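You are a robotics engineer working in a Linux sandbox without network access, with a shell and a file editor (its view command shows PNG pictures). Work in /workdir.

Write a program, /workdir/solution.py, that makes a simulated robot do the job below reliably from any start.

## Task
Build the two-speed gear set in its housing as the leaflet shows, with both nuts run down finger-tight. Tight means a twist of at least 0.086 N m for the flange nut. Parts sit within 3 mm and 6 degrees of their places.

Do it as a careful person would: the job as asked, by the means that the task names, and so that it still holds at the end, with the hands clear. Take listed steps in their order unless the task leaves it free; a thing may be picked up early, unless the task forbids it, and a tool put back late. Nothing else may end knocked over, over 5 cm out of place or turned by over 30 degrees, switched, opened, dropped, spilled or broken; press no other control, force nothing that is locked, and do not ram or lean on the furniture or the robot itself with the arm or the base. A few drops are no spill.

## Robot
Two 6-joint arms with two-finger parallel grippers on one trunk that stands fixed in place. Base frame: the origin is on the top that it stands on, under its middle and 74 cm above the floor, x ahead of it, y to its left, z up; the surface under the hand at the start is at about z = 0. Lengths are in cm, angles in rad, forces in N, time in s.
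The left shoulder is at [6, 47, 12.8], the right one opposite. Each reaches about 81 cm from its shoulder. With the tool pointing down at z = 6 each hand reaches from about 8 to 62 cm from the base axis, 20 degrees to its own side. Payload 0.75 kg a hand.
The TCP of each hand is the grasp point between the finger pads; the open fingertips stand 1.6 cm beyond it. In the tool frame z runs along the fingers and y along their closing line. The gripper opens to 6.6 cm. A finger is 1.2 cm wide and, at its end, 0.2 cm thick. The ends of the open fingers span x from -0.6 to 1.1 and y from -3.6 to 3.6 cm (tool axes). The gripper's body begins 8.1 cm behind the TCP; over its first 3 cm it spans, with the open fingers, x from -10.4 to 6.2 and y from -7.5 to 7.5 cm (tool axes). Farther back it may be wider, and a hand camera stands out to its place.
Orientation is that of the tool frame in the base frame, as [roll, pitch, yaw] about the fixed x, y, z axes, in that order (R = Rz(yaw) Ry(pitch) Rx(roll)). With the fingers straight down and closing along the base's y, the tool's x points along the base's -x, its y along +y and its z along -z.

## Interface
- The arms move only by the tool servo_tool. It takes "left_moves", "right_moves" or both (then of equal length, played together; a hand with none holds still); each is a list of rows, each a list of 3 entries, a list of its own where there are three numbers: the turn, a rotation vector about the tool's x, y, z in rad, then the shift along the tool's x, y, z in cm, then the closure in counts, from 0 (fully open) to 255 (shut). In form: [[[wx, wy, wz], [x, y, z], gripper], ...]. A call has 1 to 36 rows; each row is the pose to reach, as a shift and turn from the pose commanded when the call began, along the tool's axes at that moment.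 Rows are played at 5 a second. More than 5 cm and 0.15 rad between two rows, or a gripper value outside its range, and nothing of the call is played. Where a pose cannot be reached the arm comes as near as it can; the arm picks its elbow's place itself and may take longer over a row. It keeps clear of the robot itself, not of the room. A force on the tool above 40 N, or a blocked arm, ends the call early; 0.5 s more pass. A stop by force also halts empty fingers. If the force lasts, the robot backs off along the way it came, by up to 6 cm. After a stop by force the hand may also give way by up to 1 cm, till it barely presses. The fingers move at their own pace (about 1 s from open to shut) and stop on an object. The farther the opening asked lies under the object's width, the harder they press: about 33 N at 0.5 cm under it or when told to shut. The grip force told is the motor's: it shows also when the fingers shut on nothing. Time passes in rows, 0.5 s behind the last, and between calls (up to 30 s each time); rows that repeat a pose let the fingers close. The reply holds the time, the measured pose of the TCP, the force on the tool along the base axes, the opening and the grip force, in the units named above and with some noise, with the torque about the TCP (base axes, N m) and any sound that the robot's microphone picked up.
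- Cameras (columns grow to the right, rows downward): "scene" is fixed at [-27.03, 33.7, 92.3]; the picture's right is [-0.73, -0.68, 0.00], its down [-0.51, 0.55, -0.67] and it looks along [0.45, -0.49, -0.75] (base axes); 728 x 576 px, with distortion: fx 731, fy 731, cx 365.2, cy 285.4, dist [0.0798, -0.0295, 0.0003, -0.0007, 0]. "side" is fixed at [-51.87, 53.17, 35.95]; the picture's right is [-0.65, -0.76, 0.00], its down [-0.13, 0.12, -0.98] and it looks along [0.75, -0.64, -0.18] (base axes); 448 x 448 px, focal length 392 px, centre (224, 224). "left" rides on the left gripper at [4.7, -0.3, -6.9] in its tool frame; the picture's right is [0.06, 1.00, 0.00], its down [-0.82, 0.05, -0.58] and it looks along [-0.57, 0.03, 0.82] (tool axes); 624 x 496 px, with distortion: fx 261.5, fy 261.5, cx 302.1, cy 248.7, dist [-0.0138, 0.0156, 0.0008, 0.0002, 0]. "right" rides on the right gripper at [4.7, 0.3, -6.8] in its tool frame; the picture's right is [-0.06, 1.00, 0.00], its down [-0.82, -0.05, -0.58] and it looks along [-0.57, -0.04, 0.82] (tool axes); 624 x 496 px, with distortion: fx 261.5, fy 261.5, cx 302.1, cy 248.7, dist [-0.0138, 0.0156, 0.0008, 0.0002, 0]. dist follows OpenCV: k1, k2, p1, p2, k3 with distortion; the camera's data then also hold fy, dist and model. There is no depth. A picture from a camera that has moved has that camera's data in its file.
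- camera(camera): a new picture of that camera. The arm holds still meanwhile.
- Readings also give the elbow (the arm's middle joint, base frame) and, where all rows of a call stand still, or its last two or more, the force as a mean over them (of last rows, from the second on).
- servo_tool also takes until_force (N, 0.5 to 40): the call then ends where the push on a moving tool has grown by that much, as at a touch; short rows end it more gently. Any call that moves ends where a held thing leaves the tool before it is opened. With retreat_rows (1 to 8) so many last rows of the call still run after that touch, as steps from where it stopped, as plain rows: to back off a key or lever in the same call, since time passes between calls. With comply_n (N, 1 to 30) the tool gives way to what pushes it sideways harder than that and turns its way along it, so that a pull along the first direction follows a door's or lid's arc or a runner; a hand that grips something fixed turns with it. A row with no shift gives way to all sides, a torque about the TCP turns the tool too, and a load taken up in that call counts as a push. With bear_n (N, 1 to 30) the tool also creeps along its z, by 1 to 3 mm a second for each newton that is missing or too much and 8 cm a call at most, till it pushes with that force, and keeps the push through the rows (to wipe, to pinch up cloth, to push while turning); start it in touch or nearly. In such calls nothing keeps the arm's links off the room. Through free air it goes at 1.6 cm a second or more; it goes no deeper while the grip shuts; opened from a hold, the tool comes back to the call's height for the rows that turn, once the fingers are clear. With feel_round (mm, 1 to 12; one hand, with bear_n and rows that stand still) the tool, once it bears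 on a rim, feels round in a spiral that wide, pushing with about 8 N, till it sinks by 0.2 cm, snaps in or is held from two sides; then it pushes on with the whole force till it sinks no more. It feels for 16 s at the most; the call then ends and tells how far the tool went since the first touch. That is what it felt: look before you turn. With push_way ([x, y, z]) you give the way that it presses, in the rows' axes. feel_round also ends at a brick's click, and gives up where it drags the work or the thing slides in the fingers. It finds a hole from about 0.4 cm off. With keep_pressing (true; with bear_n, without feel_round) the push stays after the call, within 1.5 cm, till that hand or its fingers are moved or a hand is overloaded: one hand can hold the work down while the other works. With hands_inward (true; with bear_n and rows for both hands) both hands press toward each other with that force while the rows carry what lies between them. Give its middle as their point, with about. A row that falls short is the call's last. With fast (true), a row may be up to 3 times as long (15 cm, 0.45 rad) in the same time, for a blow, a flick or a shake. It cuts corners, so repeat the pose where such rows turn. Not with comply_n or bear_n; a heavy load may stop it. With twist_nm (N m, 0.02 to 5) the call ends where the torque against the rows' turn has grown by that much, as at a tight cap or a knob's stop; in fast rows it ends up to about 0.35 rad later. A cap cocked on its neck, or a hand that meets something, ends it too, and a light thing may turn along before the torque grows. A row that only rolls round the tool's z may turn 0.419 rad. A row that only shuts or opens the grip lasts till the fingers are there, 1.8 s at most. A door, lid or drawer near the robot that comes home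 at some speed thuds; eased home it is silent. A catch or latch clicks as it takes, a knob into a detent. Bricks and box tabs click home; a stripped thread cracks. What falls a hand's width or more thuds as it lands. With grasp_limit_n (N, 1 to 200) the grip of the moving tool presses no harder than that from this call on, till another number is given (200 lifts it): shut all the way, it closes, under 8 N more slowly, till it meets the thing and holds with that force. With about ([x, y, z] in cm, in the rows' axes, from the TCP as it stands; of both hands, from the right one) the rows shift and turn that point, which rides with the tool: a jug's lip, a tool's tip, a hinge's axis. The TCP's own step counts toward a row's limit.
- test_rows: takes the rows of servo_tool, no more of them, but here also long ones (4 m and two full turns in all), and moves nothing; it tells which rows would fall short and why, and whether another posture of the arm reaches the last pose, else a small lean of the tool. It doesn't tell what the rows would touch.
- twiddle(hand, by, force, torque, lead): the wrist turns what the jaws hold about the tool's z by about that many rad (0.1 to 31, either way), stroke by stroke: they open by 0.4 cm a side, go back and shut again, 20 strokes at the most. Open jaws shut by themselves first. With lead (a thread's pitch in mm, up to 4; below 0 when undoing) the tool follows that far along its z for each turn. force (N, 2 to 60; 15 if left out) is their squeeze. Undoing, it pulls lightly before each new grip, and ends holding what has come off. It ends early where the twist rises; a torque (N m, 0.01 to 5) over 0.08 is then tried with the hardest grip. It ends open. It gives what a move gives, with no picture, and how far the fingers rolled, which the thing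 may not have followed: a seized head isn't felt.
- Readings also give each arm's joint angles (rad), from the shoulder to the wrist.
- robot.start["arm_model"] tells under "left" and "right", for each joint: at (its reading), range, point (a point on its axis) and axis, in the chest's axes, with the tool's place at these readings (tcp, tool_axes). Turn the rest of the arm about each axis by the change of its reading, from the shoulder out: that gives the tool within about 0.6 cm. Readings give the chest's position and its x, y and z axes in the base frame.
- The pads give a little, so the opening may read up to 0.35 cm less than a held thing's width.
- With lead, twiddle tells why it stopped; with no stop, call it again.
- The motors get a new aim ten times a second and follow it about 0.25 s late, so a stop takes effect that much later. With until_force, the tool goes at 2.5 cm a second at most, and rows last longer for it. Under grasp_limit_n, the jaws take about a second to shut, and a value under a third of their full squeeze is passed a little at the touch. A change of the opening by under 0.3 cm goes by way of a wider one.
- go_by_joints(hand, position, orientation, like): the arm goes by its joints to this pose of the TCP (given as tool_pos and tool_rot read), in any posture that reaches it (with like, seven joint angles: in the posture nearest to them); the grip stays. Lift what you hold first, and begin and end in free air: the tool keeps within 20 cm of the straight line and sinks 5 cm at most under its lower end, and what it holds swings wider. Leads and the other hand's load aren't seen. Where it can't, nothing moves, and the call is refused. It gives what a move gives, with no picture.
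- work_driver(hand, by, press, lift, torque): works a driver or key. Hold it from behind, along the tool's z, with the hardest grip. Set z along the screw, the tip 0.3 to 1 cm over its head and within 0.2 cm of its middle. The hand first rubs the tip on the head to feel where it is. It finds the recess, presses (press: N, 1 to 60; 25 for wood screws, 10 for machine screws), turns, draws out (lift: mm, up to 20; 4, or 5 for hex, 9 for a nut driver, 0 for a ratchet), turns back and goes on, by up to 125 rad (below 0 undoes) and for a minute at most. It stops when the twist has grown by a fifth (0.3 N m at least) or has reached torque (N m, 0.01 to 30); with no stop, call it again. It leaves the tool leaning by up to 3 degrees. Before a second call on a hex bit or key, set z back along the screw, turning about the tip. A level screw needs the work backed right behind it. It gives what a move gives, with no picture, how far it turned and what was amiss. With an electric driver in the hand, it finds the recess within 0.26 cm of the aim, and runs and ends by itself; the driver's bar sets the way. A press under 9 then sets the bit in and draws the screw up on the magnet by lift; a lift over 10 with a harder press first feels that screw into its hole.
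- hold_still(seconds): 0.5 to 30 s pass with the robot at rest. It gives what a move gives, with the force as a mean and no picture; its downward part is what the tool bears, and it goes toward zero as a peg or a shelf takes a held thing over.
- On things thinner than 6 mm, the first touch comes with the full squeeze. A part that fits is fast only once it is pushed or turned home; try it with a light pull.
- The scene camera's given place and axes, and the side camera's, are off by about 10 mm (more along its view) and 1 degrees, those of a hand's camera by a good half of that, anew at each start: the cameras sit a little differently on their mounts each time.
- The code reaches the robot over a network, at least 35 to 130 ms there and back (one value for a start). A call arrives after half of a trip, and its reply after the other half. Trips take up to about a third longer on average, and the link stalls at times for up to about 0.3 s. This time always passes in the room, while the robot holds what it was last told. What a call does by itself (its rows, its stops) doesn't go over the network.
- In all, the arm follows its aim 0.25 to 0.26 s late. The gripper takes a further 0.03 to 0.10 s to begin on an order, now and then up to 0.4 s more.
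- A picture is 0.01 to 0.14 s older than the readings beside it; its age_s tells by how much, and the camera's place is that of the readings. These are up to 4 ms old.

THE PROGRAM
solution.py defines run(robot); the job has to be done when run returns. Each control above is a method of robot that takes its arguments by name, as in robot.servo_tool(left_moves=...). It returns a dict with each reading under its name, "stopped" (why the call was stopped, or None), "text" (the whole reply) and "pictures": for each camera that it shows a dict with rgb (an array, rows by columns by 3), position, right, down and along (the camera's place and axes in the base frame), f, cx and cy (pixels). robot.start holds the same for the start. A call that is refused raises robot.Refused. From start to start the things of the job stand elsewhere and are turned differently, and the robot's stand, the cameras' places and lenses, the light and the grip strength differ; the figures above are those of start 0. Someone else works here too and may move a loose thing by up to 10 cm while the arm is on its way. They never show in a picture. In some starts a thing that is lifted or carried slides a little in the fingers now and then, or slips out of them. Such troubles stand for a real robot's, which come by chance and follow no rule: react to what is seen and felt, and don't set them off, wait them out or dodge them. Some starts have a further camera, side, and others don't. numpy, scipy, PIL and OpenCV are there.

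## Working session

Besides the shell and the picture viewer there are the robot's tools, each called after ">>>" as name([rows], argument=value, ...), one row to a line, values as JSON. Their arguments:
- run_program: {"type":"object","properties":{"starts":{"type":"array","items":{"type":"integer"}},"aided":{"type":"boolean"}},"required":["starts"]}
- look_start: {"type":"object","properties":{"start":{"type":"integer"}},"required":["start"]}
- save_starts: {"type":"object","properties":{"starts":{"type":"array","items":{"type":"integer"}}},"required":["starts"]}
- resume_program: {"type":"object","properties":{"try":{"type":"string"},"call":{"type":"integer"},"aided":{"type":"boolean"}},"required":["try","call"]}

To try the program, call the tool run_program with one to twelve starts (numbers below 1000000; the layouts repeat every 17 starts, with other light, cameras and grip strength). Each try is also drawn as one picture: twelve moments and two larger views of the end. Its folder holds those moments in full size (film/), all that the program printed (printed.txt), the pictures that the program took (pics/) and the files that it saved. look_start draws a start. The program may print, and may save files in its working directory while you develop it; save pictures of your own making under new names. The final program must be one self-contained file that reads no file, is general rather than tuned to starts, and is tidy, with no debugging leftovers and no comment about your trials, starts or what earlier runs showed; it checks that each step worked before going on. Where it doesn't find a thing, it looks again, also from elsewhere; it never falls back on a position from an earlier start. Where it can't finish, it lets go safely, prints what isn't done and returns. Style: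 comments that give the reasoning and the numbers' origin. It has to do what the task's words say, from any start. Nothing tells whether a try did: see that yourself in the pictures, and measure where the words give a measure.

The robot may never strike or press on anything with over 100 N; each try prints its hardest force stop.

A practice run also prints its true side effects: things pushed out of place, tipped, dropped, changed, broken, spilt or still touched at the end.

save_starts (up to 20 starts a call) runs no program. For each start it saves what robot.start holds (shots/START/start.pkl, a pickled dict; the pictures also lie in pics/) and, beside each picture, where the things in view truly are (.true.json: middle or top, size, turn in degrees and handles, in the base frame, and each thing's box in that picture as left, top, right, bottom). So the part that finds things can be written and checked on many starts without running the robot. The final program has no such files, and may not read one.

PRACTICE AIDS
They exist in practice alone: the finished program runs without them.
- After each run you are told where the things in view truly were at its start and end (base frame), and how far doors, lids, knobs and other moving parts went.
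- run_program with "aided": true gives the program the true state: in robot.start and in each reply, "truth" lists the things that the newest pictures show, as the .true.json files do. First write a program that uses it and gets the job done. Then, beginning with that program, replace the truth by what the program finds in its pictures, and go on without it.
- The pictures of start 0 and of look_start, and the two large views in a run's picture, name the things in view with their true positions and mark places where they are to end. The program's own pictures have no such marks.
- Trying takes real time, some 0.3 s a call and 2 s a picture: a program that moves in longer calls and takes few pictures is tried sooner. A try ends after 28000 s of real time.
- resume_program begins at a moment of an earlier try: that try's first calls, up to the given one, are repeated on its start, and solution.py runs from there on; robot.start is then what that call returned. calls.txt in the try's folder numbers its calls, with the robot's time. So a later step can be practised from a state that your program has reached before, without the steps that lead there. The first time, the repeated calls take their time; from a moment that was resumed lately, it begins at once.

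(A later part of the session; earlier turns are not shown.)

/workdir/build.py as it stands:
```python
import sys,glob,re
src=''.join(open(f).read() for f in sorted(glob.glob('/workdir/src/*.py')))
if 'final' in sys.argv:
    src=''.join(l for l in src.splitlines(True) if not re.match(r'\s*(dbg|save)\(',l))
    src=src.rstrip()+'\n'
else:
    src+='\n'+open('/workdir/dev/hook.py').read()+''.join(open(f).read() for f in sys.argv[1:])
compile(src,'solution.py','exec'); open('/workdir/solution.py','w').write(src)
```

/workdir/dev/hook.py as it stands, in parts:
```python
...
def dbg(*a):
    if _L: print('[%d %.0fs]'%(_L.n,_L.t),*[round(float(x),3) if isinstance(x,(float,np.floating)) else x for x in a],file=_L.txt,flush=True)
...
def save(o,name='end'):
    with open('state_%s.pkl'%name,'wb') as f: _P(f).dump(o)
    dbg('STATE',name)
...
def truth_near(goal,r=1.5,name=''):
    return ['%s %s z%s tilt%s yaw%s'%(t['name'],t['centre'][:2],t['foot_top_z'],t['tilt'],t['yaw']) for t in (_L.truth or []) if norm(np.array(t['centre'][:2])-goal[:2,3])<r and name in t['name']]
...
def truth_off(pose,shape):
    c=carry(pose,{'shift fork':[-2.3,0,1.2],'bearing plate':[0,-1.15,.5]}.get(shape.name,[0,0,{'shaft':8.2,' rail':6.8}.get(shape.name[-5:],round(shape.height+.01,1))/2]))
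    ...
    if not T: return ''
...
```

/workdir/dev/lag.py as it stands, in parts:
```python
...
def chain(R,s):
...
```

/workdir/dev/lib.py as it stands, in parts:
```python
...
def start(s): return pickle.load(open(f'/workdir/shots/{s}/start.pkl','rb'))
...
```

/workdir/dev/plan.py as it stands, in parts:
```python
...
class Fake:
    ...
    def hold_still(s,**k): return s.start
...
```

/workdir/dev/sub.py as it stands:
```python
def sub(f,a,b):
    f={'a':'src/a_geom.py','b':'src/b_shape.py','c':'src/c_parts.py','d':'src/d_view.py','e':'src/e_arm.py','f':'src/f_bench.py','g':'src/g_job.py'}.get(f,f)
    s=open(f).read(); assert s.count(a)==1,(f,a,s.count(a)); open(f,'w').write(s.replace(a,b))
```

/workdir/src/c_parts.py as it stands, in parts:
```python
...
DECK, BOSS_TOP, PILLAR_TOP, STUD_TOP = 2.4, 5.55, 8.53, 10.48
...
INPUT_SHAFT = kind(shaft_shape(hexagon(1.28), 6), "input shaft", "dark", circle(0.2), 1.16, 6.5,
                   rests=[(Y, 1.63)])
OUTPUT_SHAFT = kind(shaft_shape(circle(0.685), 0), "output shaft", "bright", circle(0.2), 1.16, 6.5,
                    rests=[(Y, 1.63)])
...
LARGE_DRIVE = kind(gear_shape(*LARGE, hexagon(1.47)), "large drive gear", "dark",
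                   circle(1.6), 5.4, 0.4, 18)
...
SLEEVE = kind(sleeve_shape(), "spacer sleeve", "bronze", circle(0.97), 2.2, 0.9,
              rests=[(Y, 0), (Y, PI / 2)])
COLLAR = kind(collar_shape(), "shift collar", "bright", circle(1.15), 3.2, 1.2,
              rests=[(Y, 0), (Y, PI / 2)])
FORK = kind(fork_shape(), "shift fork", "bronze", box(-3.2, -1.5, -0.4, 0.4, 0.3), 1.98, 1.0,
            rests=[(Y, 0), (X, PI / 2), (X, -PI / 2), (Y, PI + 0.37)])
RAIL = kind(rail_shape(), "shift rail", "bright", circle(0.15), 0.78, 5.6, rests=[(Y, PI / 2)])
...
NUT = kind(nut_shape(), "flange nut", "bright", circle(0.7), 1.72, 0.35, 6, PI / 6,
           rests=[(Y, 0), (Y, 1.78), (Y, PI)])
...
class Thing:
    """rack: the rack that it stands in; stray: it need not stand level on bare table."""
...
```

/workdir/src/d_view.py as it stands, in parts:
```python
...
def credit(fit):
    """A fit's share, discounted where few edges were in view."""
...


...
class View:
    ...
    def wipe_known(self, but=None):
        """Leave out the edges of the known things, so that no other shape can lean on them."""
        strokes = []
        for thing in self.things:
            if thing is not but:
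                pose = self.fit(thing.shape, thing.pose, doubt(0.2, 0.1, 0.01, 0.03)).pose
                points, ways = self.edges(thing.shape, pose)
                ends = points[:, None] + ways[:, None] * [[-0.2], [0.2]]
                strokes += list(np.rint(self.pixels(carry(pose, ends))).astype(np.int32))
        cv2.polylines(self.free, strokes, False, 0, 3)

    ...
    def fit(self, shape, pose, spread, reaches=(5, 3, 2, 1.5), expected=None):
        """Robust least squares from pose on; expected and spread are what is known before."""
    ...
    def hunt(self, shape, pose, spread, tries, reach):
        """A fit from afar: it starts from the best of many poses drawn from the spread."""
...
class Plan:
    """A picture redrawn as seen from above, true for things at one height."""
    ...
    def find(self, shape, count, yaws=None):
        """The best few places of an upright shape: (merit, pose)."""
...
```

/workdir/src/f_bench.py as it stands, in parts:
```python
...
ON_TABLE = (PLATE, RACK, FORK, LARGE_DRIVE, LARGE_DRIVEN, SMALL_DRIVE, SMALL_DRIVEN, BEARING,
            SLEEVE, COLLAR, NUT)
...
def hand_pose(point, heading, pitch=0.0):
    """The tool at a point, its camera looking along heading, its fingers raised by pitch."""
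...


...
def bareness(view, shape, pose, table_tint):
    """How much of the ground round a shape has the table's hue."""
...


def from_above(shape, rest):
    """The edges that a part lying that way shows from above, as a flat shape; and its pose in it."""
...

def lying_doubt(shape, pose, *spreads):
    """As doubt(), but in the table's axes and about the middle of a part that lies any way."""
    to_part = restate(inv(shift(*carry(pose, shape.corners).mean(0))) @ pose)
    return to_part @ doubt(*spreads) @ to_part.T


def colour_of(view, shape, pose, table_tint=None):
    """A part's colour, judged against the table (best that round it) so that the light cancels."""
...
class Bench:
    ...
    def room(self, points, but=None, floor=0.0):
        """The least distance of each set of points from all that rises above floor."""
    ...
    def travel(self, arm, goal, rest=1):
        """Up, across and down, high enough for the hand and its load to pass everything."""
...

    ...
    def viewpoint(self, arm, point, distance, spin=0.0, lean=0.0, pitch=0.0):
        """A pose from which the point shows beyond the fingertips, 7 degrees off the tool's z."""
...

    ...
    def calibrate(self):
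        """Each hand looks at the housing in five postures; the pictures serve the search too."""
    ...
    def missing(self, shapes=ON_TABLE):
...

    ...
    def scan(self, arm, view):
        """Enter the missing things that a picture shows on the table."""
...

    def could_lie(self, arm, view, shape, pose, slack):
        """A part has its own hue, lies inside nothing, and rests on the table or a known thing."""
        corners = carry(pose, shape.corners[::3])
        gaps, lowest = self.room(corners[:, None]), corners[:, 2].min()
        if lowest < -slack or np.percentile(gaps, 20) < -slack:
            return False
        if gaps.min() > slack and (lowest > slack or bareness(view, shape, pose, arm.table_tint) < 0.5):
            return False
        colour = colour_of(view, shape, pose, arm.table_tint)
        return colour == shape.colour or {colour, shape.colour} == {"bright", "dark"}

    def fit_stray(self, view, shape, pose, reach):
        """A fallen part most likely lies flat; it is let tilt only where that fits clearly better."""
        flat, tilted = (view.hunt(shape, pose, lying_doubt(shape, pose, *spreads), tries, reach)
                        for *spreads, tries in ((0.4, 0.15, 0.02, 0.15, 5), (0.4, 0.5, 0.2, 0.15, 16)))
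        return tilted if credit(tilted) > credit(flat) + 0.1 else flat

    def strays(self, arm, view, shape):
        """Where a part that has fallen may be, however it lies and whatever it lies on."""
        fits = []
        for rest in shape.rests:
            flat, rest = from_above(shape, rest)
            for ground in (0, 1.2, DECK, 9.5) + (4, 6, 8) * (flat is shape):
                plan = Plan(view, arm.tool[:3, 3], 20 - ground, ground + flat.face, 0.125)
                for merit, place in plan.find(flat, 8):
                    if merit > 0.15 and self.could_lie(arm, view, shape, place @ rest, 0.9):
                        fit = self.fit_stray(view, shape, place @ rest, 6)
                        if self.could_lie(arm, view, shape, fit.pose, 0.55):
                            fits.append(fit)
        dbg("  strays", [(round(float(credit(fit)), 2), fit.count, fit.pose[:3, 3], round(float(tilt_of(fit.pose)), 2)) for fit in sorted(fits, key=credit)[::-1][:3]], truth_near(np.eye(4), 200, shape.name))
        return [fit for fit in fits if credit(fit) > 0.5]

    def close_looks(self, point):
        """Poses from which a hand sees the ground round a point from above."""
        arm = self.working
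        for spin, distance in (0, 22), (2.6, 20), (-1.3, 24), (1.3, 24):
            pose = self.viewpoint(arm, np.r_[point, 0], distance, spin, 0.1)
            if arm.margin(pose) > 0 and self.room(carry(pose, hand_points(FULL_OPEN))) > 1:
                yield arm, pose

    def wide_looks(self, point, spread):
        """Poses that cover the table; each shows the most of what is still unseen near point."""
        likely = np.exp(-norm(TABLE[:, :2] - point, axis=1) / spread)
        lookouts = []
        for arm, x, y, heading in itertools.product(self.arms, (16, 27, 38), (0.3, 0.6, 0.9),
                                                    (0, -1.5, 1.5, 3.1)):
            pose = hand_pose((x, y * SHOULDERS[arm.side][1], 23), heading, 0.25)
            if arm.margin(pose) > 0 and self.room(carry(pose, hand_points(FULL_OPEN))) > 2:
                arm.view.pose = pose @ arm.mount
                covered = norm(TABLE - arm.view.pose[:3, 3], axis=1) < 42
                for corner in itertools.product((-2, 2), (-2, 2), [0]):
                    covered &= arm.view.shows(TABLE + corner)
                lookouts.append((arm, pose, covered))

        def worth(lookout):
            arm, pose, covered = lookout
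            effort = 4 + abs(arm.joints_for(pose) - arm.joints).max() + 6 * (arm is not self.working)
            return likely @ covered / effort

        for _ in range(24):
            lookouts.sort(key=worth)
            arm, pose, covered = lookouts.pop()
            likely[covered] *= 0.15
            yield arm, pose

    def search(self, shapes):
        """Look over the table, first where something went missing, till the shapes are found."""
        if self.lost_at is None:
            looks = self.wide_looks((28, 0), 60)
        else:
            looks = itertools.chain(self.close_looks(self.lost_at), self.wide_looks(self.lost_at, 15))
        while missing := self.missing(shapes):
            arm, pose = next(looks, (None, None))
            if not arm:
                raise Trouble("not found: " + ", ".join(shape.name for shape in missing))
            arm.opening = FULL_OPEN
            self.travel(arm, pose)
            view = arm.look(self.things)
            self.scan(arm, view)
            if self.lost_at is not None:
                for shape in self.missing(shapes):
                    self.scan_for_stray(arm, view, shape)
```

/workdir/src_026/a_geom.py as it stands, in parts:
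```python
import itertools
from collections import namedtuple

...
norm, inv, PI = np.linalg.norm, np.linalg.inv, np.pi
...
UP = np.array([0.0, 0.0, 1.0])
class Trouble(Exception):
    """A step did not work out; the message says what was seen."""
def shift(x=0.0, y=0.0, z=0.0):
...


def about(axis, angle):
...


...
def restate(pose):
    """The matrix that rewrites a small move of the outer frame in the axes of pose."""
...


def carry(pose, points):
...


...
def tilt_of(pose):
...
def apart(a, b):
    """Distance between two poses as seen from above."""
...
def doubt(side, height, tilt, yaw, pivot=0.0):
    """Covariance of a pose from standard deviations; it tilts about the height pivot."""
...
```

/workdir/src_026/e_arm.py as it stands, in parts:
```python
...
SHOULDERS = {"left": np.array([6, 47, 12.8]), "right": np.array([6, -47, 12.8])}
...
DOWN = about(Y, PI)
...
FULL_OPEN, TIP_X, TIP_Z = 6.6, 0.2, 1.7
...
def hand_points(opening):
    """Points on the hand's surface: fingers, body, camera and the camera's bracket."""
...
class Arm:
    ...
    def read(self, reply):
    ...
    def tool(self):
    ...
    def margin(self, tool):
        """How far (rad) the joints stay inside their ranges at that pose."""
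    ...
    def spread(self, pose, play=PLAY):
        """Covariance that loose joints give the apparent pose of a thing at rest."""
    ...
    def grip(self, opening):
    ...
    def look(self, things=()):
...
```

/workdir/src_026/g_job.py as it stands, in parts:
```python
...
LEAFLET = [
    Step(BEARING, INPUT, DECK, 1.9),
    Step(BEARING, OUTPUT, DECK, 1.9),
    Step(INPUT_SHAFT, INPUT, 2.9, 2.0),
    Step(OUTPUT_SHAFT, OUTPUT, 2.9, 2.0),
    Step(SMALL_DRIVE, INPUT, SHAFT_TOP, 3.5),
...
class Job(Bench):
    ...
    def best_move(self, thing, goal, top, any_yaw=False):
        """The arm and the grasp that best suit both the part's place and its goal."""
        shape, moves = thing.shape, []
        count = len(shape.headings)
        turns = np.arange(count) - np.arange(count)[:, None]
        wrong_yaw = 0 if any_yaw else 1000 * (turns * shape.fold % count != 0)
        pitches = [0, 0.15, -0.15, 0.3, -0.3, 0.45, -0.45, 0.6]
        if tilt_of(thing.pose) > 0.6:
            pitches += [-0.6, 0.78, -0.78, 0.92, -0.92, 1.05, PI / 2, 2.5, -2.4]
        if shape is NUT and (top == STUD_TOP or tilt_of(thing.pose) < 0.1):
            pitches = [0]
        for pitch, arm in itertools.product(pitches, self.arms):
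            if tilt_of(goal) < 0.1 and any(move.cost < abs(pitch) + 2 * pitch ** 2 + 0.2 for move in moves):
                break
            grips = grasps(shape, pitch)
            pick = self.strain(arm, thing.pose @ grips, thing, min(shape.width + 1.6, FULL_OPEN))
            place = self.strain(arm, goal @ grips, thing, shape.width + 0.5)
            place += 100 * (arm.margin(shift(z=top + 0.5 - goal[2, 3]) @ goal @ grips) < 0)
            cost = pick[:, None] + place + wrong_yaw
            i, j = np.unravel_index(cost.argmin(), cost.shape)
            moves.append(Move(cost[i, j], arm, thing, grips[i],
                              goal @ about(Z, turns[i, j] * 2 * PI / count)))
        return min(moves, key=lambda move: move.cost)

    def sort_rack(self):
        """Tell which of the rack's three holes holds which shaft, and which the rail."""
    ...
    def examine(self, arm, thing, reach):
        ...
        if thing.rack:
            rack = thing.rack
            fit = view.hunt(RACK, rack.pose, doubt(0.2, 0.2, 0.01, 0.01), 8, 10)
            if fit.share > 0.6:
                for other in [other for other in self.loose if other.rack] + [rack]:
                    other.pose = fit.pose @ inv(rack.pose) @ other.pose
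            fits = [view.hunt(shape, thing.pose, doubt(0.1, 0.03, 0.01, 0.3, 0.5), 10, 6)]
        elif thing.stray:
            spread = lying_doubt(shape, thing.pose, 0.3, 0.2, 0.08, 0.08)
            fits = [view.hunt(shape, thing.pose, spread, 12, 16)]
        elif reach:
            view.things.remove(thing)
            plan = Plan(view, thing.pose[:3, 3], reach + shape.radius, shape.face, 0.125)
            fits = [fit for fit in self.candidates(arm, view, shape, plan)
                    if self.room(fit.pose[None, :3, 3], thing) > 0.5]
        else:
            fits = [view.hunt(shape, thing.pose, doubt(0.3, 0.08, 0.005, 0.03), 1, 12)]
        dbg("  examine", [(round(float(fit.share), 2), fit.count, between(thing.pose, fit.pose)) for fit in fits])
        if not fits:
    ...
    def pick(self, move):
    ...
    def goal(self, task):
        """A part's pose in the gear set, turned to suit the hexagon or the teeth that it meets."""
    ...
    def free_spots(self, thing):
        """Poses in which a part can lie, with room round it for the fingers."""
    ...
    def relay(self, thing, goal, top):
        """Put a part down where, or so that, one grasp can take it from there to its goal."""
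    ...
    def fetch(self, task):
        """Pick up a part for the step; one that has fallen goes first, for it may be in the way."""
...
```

View /workdir/v/a.png

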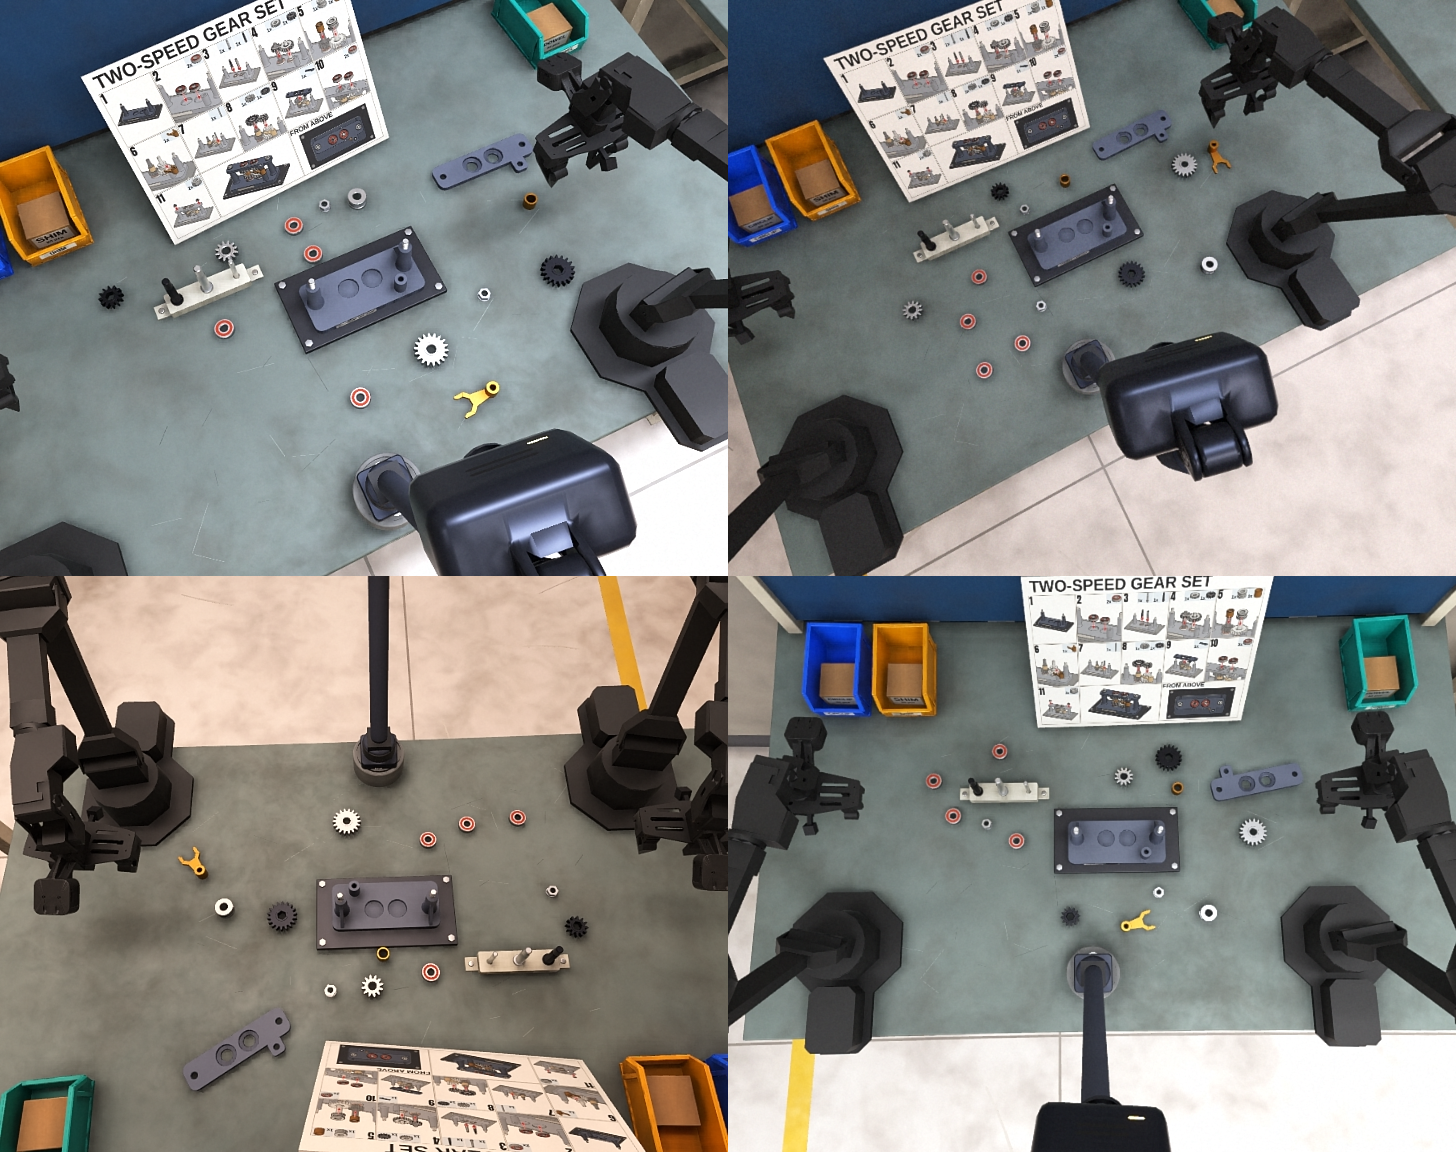

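```bash
cd /workdir && cat > t.py <<'E'
exec(open('dev/sub.py').read())
sub('a','import itertools\n','import copy\nimport itertools\n')
sub('d','cv2.polylines(self.free, strokes, False, 0, 3)','cv2.polylines(self.free, strokes, False, 0, 5)')
s=open('src/f_bench.py').read()
a=s.index('    def could_lie('); b=s.index('    def wide_looks(')
s=s[:a]+'''    def could_lie(self, arm, view, shape, pose, slack):
        """A part has its own hue, lies inside nothing, and rests on the table or a known thing."""
        corners = carry(pose, shape.corners[::3])
        gaps, lowest = self.room(corners[:, None]), corners[:, 2].min()
        if lowest < -slack or np.percentile(gaps, 20) < -slack:
            return False
        if gaps.min() > slack and (lowest > slack or bareness(view, shape, pose, arm.table_tint) < 0.5):
            return False
        colour = colour_of(view, shape, pose, arm.table_tint)
        return colour == shape.colour or {colour, shape.colour} == {"bright", "dark"}

    def evidence(self, arm, view, shape, fit):
        """What speaks for a fallen part: its edges, and bare table round it."""
        if not self.could_lie(arm, view, shape, fit.pose, 0.55):
            return 0.0
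        alone = copy.copy(view)
        alone.things = []
        return credit(fit) + 0.3 * bareness(alone, shape, fit.pose, arm.table_tint) ** 4

    def strays(self, arm, view, shape):
        """Fits of a part that has fallen, however it lies and whatever it lies on."""
        for rest in shape.rests:
            flat, rest = from_above(shape, rest)
            for ground in (0, 1.2, DECK, 9.5) + (4, 6, 8) * (flat is shape):
                plan = Plan(view, arm.tool[:3, 3], 20 - ground, ground + flat.face, 0.125)
                for merit, place in plan.find(flat, 8):
                    if merit > 0.15 and self.could_lie(arm, view, shape, place @ rest, 0.9):
                        yield fit_stray(view, shape, place @ rest, 6)

    def follow_up(self, arm, view, shape, checked):
        """Look at the likeliest stray in a picture from another side, and note how it holds up."""
        view.wipe_known()
        ranked = [(self.evidence(arm, view, shape, fit), fit) for fit in self.strays(arm, view, shape)
                  if sum(apart(fit.pose, pose) < 2.5 for _, pose in checked) < 2]
        dbg("  strays", [(round(float(e), 2), fit.count, fit.pose[:3, 3], round(float(tilt_of(fit.pose)), 2)) for e, fit in sorted(ranked, key=lambda r: -r[0])[:3]], truth_near(np.eye(4), 200, shape.name))
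        best, first = max(ranked, key=lambda pair: pair[0], default=(0, None))
        if best < 0.55:
            return
        middle = middle_of(shape, first.pose)
        looks = list(self.close_looks(middle, 16))
        if looks:
            other, pose = max(looks, key=lambda look: apart(look[1] @ look[0].mount, view.pose))
            self.travel(other, pose)
            closer = other.look(self.things)
            closer.wipe_known()
            second = fit_stray(closer, shape, first.pose, 12)
            first = view.hunt(shape, second.pose, arm.spread(second.pose), 1, 4)
            checked.append((min(self.evidence(arm, view, shape, first),
                                self.evidence(other, closer, shape, second)), second.pose))
            dbg("  checked", checked[-1][0], credit(first), credit(second), second.pose[:3, 3], tilt_of(second.pose), truth_off(second.pose, shape))

    def close_looks(self, point, distance):
        """Poses from which the nearer hand sees a point from above."""
        arm = self.working if abs(point[1]) < 8 else self.arms[int(point[1] < 0)]
        for spin in 0, 2.6, -1.3, 1.3:
            for farther in 0, 4, 8:
                pose = self.viewpoint(arm, point, distance + farther, spin, 0.1)
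                if arm.margin(pose) > 0 and self.room(carry(pose, hand_points(FULL_OPEN))) > 1:
                    yield arm, pose
                    break

'''+s[b:]
a=s.index('    def search(')
s=s[:a]+'''    def search(self, shapes):
        """Look over the table, first where something went missing, till the shapes are found."""
        looks, checked = self.wide_looks((28, 0), 60), []
        if self.lost_at is not None:
            looks = itertools.chain(self.close_looks(np.r_[self.lost_at, 0], 22),
                                    self.wide_looks(self.lost_at, 15))
        for count in itertools.count():
            if not self.missing(shapes):
                return
            arm, pose = next(looks, (None, None))
            if not arm:
                raise Trouble("not found: " + ", ".join(shape.name for shape in self.missing(shapes)))
            arm.opening = FULL_OPEN
            self.travel(arm, pose)
            view = arm.look(self.things)
            self.scan(arm, view)
            if self.lost_at is not None and self.missing(shapes):
                self.follow_up(arm, view, shapes[0], checked)
                best, pose = max(checked, key=lambda pair: pair[0], default=(0, None))
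                # The longer nothing better turns up, the less it takes to convince.
                if best > max(0.8 - 0.025 * count, 0.5):
                    self.loose.append(Thing(shapes[0], pose, stray=True))


'''
open('src/f_bench.py','w').write(s)
sub('f','''def lying_doubt(shape, pose, *spreads):
    """As doubt(), but in the table's axes and about the middle of a part that lies any way."""
    to_part = restate(inv(shift(*carry(pose, shape.corners).mean(0))) @ pose)
    return to_part @ doubt(*spreads) @ to_part.T
''','''def middle_of(shape, pose):
    return carry(pose, (shape.corners.min(0) + shape.corners.max(0)) / 2)


def fit_stray(view, shape, pose, reach):
    """A fallen part most likely lies flat; it is let tilt only where that fits clearly better."""
    to_part = restate(inv(shift(*middle_of(shape, pose))) @ pose)
    flat, tilted = (view.hunt(shape, pose, to_part @ doubt(*spreads) @ to_part.T, tries, reach)
                    for *spreads, tries in ((0.4, 0.15, 0.02, 0.15, 5), (0.4, 0.5, 0.2, 0.15, 16)))
    return tilted if credit(tilted) > credit(flat) + 0.1 else flat
''')
sub('g','''            spread = lying_doubt(shape, thing.pose, 0.3, 0.2, 0.08, 0.08)
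            fits = [view.hunt(shape, thing.pose, spread, 12, 16)]
''','''            fits = [fit_stray(view, shape, thing.pose, 16)]
''')
E
python t.py
cat > x.py <<'E'
def dev_drop(job,arm,rng,tumble):
    """dev only: let the held part fall from a tilted hand over a free spot"""
    thing=arm.held; best=None
    spots=job.free_spots(Thing(LARGE_DRIVE,np.eye(4)))
    spots=sorted(spots,key=lambda s:-job.room(carry(s,LARGE_DRIVE.corners[::5]))+0.05*abs(s[1,3]-SHOULDERS[arm.side][1]/2)+0.05*abs(s[0,3]-25)+rng.random())
    for s in spots:
        for _ in range(10):
            pose=hand_pose(s[:3,3]+UP*(3+thing.shape.grip_height+rng.uniform(0,3)),rng.uniform(-PI,PI),-tumble)
            if arm.margin(pose)>0.05 and job.room(carry(pose,hand_points(FULL_OPEN)))>1.5 and carry(pose,hand_points(6.6))[:,2].min()>1.5: best=pose; break
        if best is not None: break
    job.travel(arm,best)
    arm.grip(thing.shape.width+1); arm.held=None; job.lost_at=best[:2,3].copy()
    job.robot.hold_still(seconds=1.5)
def dev_run(robot):
    rng=np.random.default_rng(int(abs(robot.start['left_tool_pos'][0])*100))
    job=Job(robot); job.calibrate(); job.search(ON_TABLE); job.sort_rack()
    for k,(shape,tumble) in enumerate([(SLEEVE,1.1),(COLLAR,1.25),(NUT,1.3),(FORK,1.3),(RAIL,.3),(OUTPUT_SHAFT,.3),(INPUT_SHAFT,.3)]):
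        save(job,k)
        task=[t for t in LEAFLET if t.shape is shape][0]
        try:
            move=job.fetch(task)
            dev_drop(job,move.arm,rng,tumble)
            job.search([shape])
            thing=[t for t in job.loose if t.shape is shape][-1]
            dbg('FOUND',shape.name,tilt_of(thing.pose),truth_off(thing.pose,shape))
            if thing.stray and shape.height<3:
                job.relay(thing,job.goal(task),task.top)
                job.working.look()
                dbg('RELAID',truth_near(thing.pose,5,shape.name))
        except Trouble as e:
            dbg('TROUBLE',e,truth_near(np.eye(4),200,shape.name))
            for arm in job.arms:
                if arm.held: arm.held=None; arm.grip(FULL_OPEN)
E
python build.py x.py
```

```text
(no output)
```

>>> run_program(starts=[4,6], aided=true)

```text
start 4: the program ran to its end; ended at 129 s after 64 calls; force stops 0; side effects: gs collar is still touched; picture: runs/027_start4/film.png
truly, at the start (base frame, cm): ball bearing middle [15.5, 31.8, 0.5], turned 53.0 degrees; ball bearing middle [25.3, 24.0, 0.5], turned 163.0 degrees; ball bearing middle [25.6, 35.7, 0.5], turned -33.0 degrees; ball bearing middle [46.0, 14.6, 0.5], turned 14.0 degrees; input shaft middle [41.0, 32.5, 5.0], turned -25.0 degrees; output shaft middle [41.0, 27.5, 5.0], turned -12.0 degrees; small drive gear middle [42.2, -5.9, 0.7], turned 115.0 degrees; large driven gear middle [20.6, -16.4, 0.7], turned 7.0 degrees; large drive gear middle [42.9, -35.1, 0.7], turned 30.0 degrees; small driven gear middle [13.2, 23.9, 0.7], turned -49.0 degrees; spacer sleeve middle [33.8, -34.8, 1.0], turned -54.0 degrees; grooved shift collar middle [23.6, -8.9, 1.0], turned -156.0 degrees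; shift fork middle [49.8, -3.4, 1.2], turned -69.0 degrees; shift rail middle [41.0, 22.5, 3.8], turned 92.0 degrees; bearing plate middle [41.1, -19.8, 0.5], turned 72.0 degrees; flange nut middle [40.9, 15.3, 0.5], turned 118.0 degrees
truly, at the end (base frame, cm): ball bearing middle [15.5, 31.8, 0.5], turned 53.0 degrees; ball bearing middle [25.3, 24.0, 0.5], turned 163.0 degrees; ball bearing middle [25.6, 35.7, 0.5], turned -33.0 degrees; ball bearing middle [46.0, 14.6, 0.5], turned 14.0 degrees; input shaft middle [41.0, 32.5, 5.0], turned -25.0 degrees; output shaft middle [41.0, 27.5, 5.0], turned -12.0 degrees; small drive gear middle [42.2, -5.9, 0.7], turned 115.0 degrees; large driven gear middle [20.6, -16.4, 0.7], turned 7.0 degrees; large drive gear middle [42.9, -35.1, 0.7], turned 30.0 degrees; small driven gear middle [13.2, 23.9, 0.7], turned -49.0 degrees; spacer sleeve middle [30.1, -31.2, 1.0], turned -41.0 degrees; grooved shift collar middle [23.6, -9.0, 3.1], turned -156.0 degrees; shift fork middle [49.8, -3.4, 1.2], turned -69.0 degrees; shift rail middle [41.0, 22.5, 3.8], turned 92.0 degrees; bearing plate middle [41.1, -19.8, 0.5], turned 72.0 degrees; flange nut middle [40.9, 15.3, 0.5], turned 118.0 degrees
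run:1845 > dev_run:1881 > dev_drop:1870 > travel:1073 > fly:1087 > line:889 > posture:733 TypeError("'NoneType' object is not subscriptable")
calls 64 sim 129.0 real 157 cpu 39

start 6: the program ran to its end; ended at 159 s after 76 calls; force stops 0; side effects: gs collar is still touched; picture: runs/027_start6/film.png
truly, at the start (base frame, cm): ball bearing middle [31.1, 15.7, 0.5], turned 142.0 degrees; ball bearing middle [22.0, -2.1, 0.5], turned 37.0 degrees; ball bearing middle [12.2, 18.7, 0.5], turned 13.0 degrees; ball bearing middle [46.6, 21.4, 0.5], turned 136.0 degrees; input shaft middle [41.0, 17.5, 5.0], turned -25.0 degrees; output shaft middle [41.0, 12.5, 5.0], turned -12.0 degrees; small drive gear middle [18.0, 26.1, 0.7], turned 154.0 degrees; large driven gear middle [28.2, -28.4, 0.7], turned 163.0 degrees; large drive gear middle [21.1, -16.0, 0.7], turned 119.0 degrees; small driven gear middle [26.9, 7.3, 0.7], turned -54.0 degrees; spacer sleeve middle [42.5, -12.5, 1.0], turned -127.0 degrees; grooved shift collar middle [48.7, -17.3, 1.0], turned -81.0 degrees; shift fork middle [12.3, -26.6, 1.2], turned -59.0 degrees; shift rail middle [41.0, 7.5, 3.8], turned 92.0 degrees; bearing plate middle [30.3, -44.3, 0.5], turned -98.0 degrees; flange nut middle [13.0, 10.3, 0.5], turned -125.0 degrees
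truly, at the end (base frame, cm): ball bearing middle [31.1, 15.7, 0.5], turned 142.0 degrees; ball bearing middle [22.0, -2.1, 0.5], turned 37.0 degrees; ball bearing middle [12.2, 18.7, 0.5], turned 13.0 degrees; ball bearing middle [46.6, 21.4, 0.5], turned 136.0 degrees; input shaft middle [41.0, 17.5, 5.0], turned -25.0 degrees; output shaft middle [41.0, 12.5, 5.0], turned -12.0 degrees; small drive gear middle [18.0, 26.1, 0.7], turned 154.0 degrees; large driven gear middle [28.2, -28.4, 0.7], turned 163.0 degrees; large drive gear middle [21.1, -16.0, 0.7], turned 119.0 degrees; small driven gear middle [26.9, 7.3, 0.7], turned -54.0 degrees; spacer sleeve middle [14.5, -14.3, 1.0], turned -81.0 degrees; grooved shift collar middle [48.9, -17.3, 3.3], turned -81.0 degrees; shift fork middle [12.3, -26.6, 1.2], turned -59.0 degrees; shift rail middle [41.0, 7.5, 3.8], turned 92.0 degrees; bearing plate middle [30.3, -44.3, 0.5], turned -98.0 degrees; flange nut middle [13.0, 10.3, 0.5], turned -125.0 degrees
run:1845 > dev_run:1881 > dev_drop:1870 > travel:1073 > fly:1087 > line:889 > posture:733 TypeError("'NoneType' object is not subscriptable")
calls 76 sim 159.0 real 186 cpu 44
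```

```bash
cd /workdir && cat > t.py <<'E'
exec(open('dev/sub.py').read())
sub('g','if tilt_of(thing.pose) > 0.6:\n            pitches','if max(tilt_of(thing.pose), tilt_of(goal)) > 0.6:\n            pitches')
E
python t.py
cat > x.py <<'E'
def dev_lay(job,thing,rest,rng):
    """dev only: lay a part on its side and forget it"""
    shape=thing.shape; moves=[]
    for _ in range(400):
        spot=shift(rng.uniform(12,42),rng.uniform(-35,35))@about(Z,rng.uniform(0,7))@rest
        if job.room(carry(spot,shape.corners[::5]),thing)>1.5:
            m=job.best_move(thing,shift(z=0.8)@spot,spot[2,3]+1)
            if m.cost<100: moves.append(m)
            if len(moves)>3: break
    m=min(moves,key=lambda m:m.cost); arm=m.arm
    dbg('LAY',shape.name,m.cost,m.goal[:2,3],tilt_of(m.grasp@DOWN))
    job.pick(m)
    job.travel(arm,m.goal@inv(arm.hold))
    arm.grip(shape.width+1.6); arm.held=None; job.lost_at=m.goal[:2,3]+rng.normal(0,3,2)
    arm.move(shift(z=4)@arm.tool)
def dev_run(robot):
    rng=np.random.default_rng(int(abs(robot.start['left_tool_pos'][0])*100))
    job=Job(robot); job.calibrate(); job.search(ON_TABLE); job.sort_rack()
    for k,shape in enumerate([SLEEVE,COLLAR,NUT,FORK,RAIL,OUTPUT_SHAFT,INPUT_SHAFT]):
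        save(job,k)
        task=[t for t in LEAFLET if t.shape is shape][0]
        try:
            job.search([shape])
            dev_lay(job,[t for t in job.loose if t.shape is shape][-1],shape.rests[min(1,len(shape.rests)-1)],rng)
            job.search([shape])
            thing=[t for t in job.loose if t.shape is shape][-1]
            dbg('FOUND',shape.name,tilt_of(thing.pose),truth_off(thing.pose,shape))
            if thing.stray and shape.height<3:
                job.relay(thing,job.goal(task),task.top)
                job.working.look()
                dbg('RELAID',truth_near(thing.pose,5,shape.name))
        except (Trouble,ValueError) as e:
            dbg('TROUBLE',e,truth_near(np.eye(4),200,shape.name))
            for arm in job.arms:
                if arm.held: arm.held=None; arm.grip(FULL_OPEN)
    save(job,7)
E
python build.py x.py
```

```text
(no output)
```

>>> run_program(starts=[4,6], aided=true)

```text
start 4: the program ran to its end; ended at 749 s after 248 calls; force stops 0; side effects: none; picture: runs/028_start4/film.png
truly, at the start (base frame, cm): ball bearing middle [15.5, 31.8, 0.5], turned 53.0 degrees; ball bearing middle [25.3, 24.0, 0.5], turned 163.0 degrees; ball bearing middle [25.6, 35.7, 0.5], turned -33.0 degrees; ball bearing middle [46.0, 14.6, 0.5], turned 14.0 degrees; input shaft middle [41.0, 32.5, 5.0], turned -25.0 degrees; output shaft middle [41.0, 27.5, 5.0], turned -12.0 degrees; small drive gear middle [42.2, -5.9, 0.7], turned 115.0 degrees; large driven gear middle [20.6, -16.4, 0.7], turned 7.0 degrees; large drive gear middle [42.9, -35.1, 0.7], turned 30.0 degrees; small driven gear middle [13.2, 23.9, 0.7], turned -49.0 degrees; spacer sleeve middle [33.8, -34.8, 1.0], turned -54.0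 degrees; grooved shift collar middle [23.6, -8.9, 1.0], turned -156.0 degrees; shift fork middle [49.8, -3.4, 1.2], turned -69.0 degrees; shift rail middle [41.0, 22.5, 3.8], turned 92.0 degrees; bearing plate middle [41.1, -19.8, 0.5], turned 72.0 degrees; flange nut middle [40.9, 15.3, 0.5], turned 118.0 degrees
truly, at the end (base frame, cm): 
calls 248 sim 749.3 real 826 cpu 367

start 6: the program ran to its end; ended at 642 s after 228 calls; force stops 0; side effects: none; picture: runs/028_start6/film.png
truly, at the start (base frame, cm): ball bearing middle [31.1, 15.7, 0.5], turned 142.0 degrees; ball bearing middle [22.0, -2.1, 0.5], turned 37.0 degrees; ball bearing middle [12.2, 18.7, 0.5], turned 13.0 degrees; ball bearing middle [46.6, 21.4, 0.5], turned 136.0 degrees; input shaft middle [41.0, 17.5, 5.0], turned -25.0 degrees; output shaft middle [41.0, 12.5, 5.0], turned -12.0 degrees; small drive gear middle [18.0, 26.1, 0.7], turned 154.0 degrees; large driven gear middle [28.2, -28.4, 0.7], turned 163.0 degrees; large drive gear middle [21.1, -16.0, 0.7], turned 119.0 degrees; small driven gear middle [26.9, 7.3, 0.7], turned -54.0 degrees; spacer sleeve middle [42.5, -12.5, 1.0], turned -127.0 degrees; grooved shift collar middle [48.7, -17.3, 1.0], turned -81.0 degrees; shift fork middle [12.3, -26.6, 1.2], turned -59.0 degrees; shift rail middle [41.0, 7.5, 3.8], turned 92.0 degrees; bearing plate middle [30.3, -44.3, 0.5], turned -98.0 degrees; flange nut middle [13.0, 10.3, 0.5], turned -125.0 degrees
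truly, at the end (base frame, cm): ball bearing middle [31.1, 15.7, 0.5], turned 142.0 degrees; ball bearing middle [22.0, -2.1, 0.5], turned 37.0 degrees; ball bearing middle [12.2, 18.7, 0.5], turned 13.0 degrees; ball bearing middle [46.6, 21.4, 0.5], turned 136.0 degrees; input shaft middle [22.4, 20.7, 0.8], turned -146.0 degrees; output shaft middle [12.9, 13.4, 0.8], turned 70.0 degrees; small drive gear middle [18.0, 26.1, 0.7], turned 154.0 degrees; large driven gear middle [28.2, -28.4, 0.7], turned 163.0 degrees; large drive gear middle [21.1, -16.0, 0.7], turned 119.0 degrees; small driven gear middle [26.9, 7.3, 0.7], turned -54.0 degrees; spacer sleeve middle [34.0, 31.1, 1.1], turned -40.0 degrees; grooved shift collar middle [38.1, -32.1, 1.0], turned -82.0 degrees; shift fork middle [12.3, -26.6, 1.2], turned -59.0 degrees; shift rail middle [37.4, 22.6, 0.4], turned 134.0 degrees; bearing plate middle [30.3, -44.3, 0.5], turned -98.0 degrees; flange nut middle [13.0, 10.3, 0.5], turned -125.0 degrees
calls 228 sim 642.0 real 702 cpu 286
```

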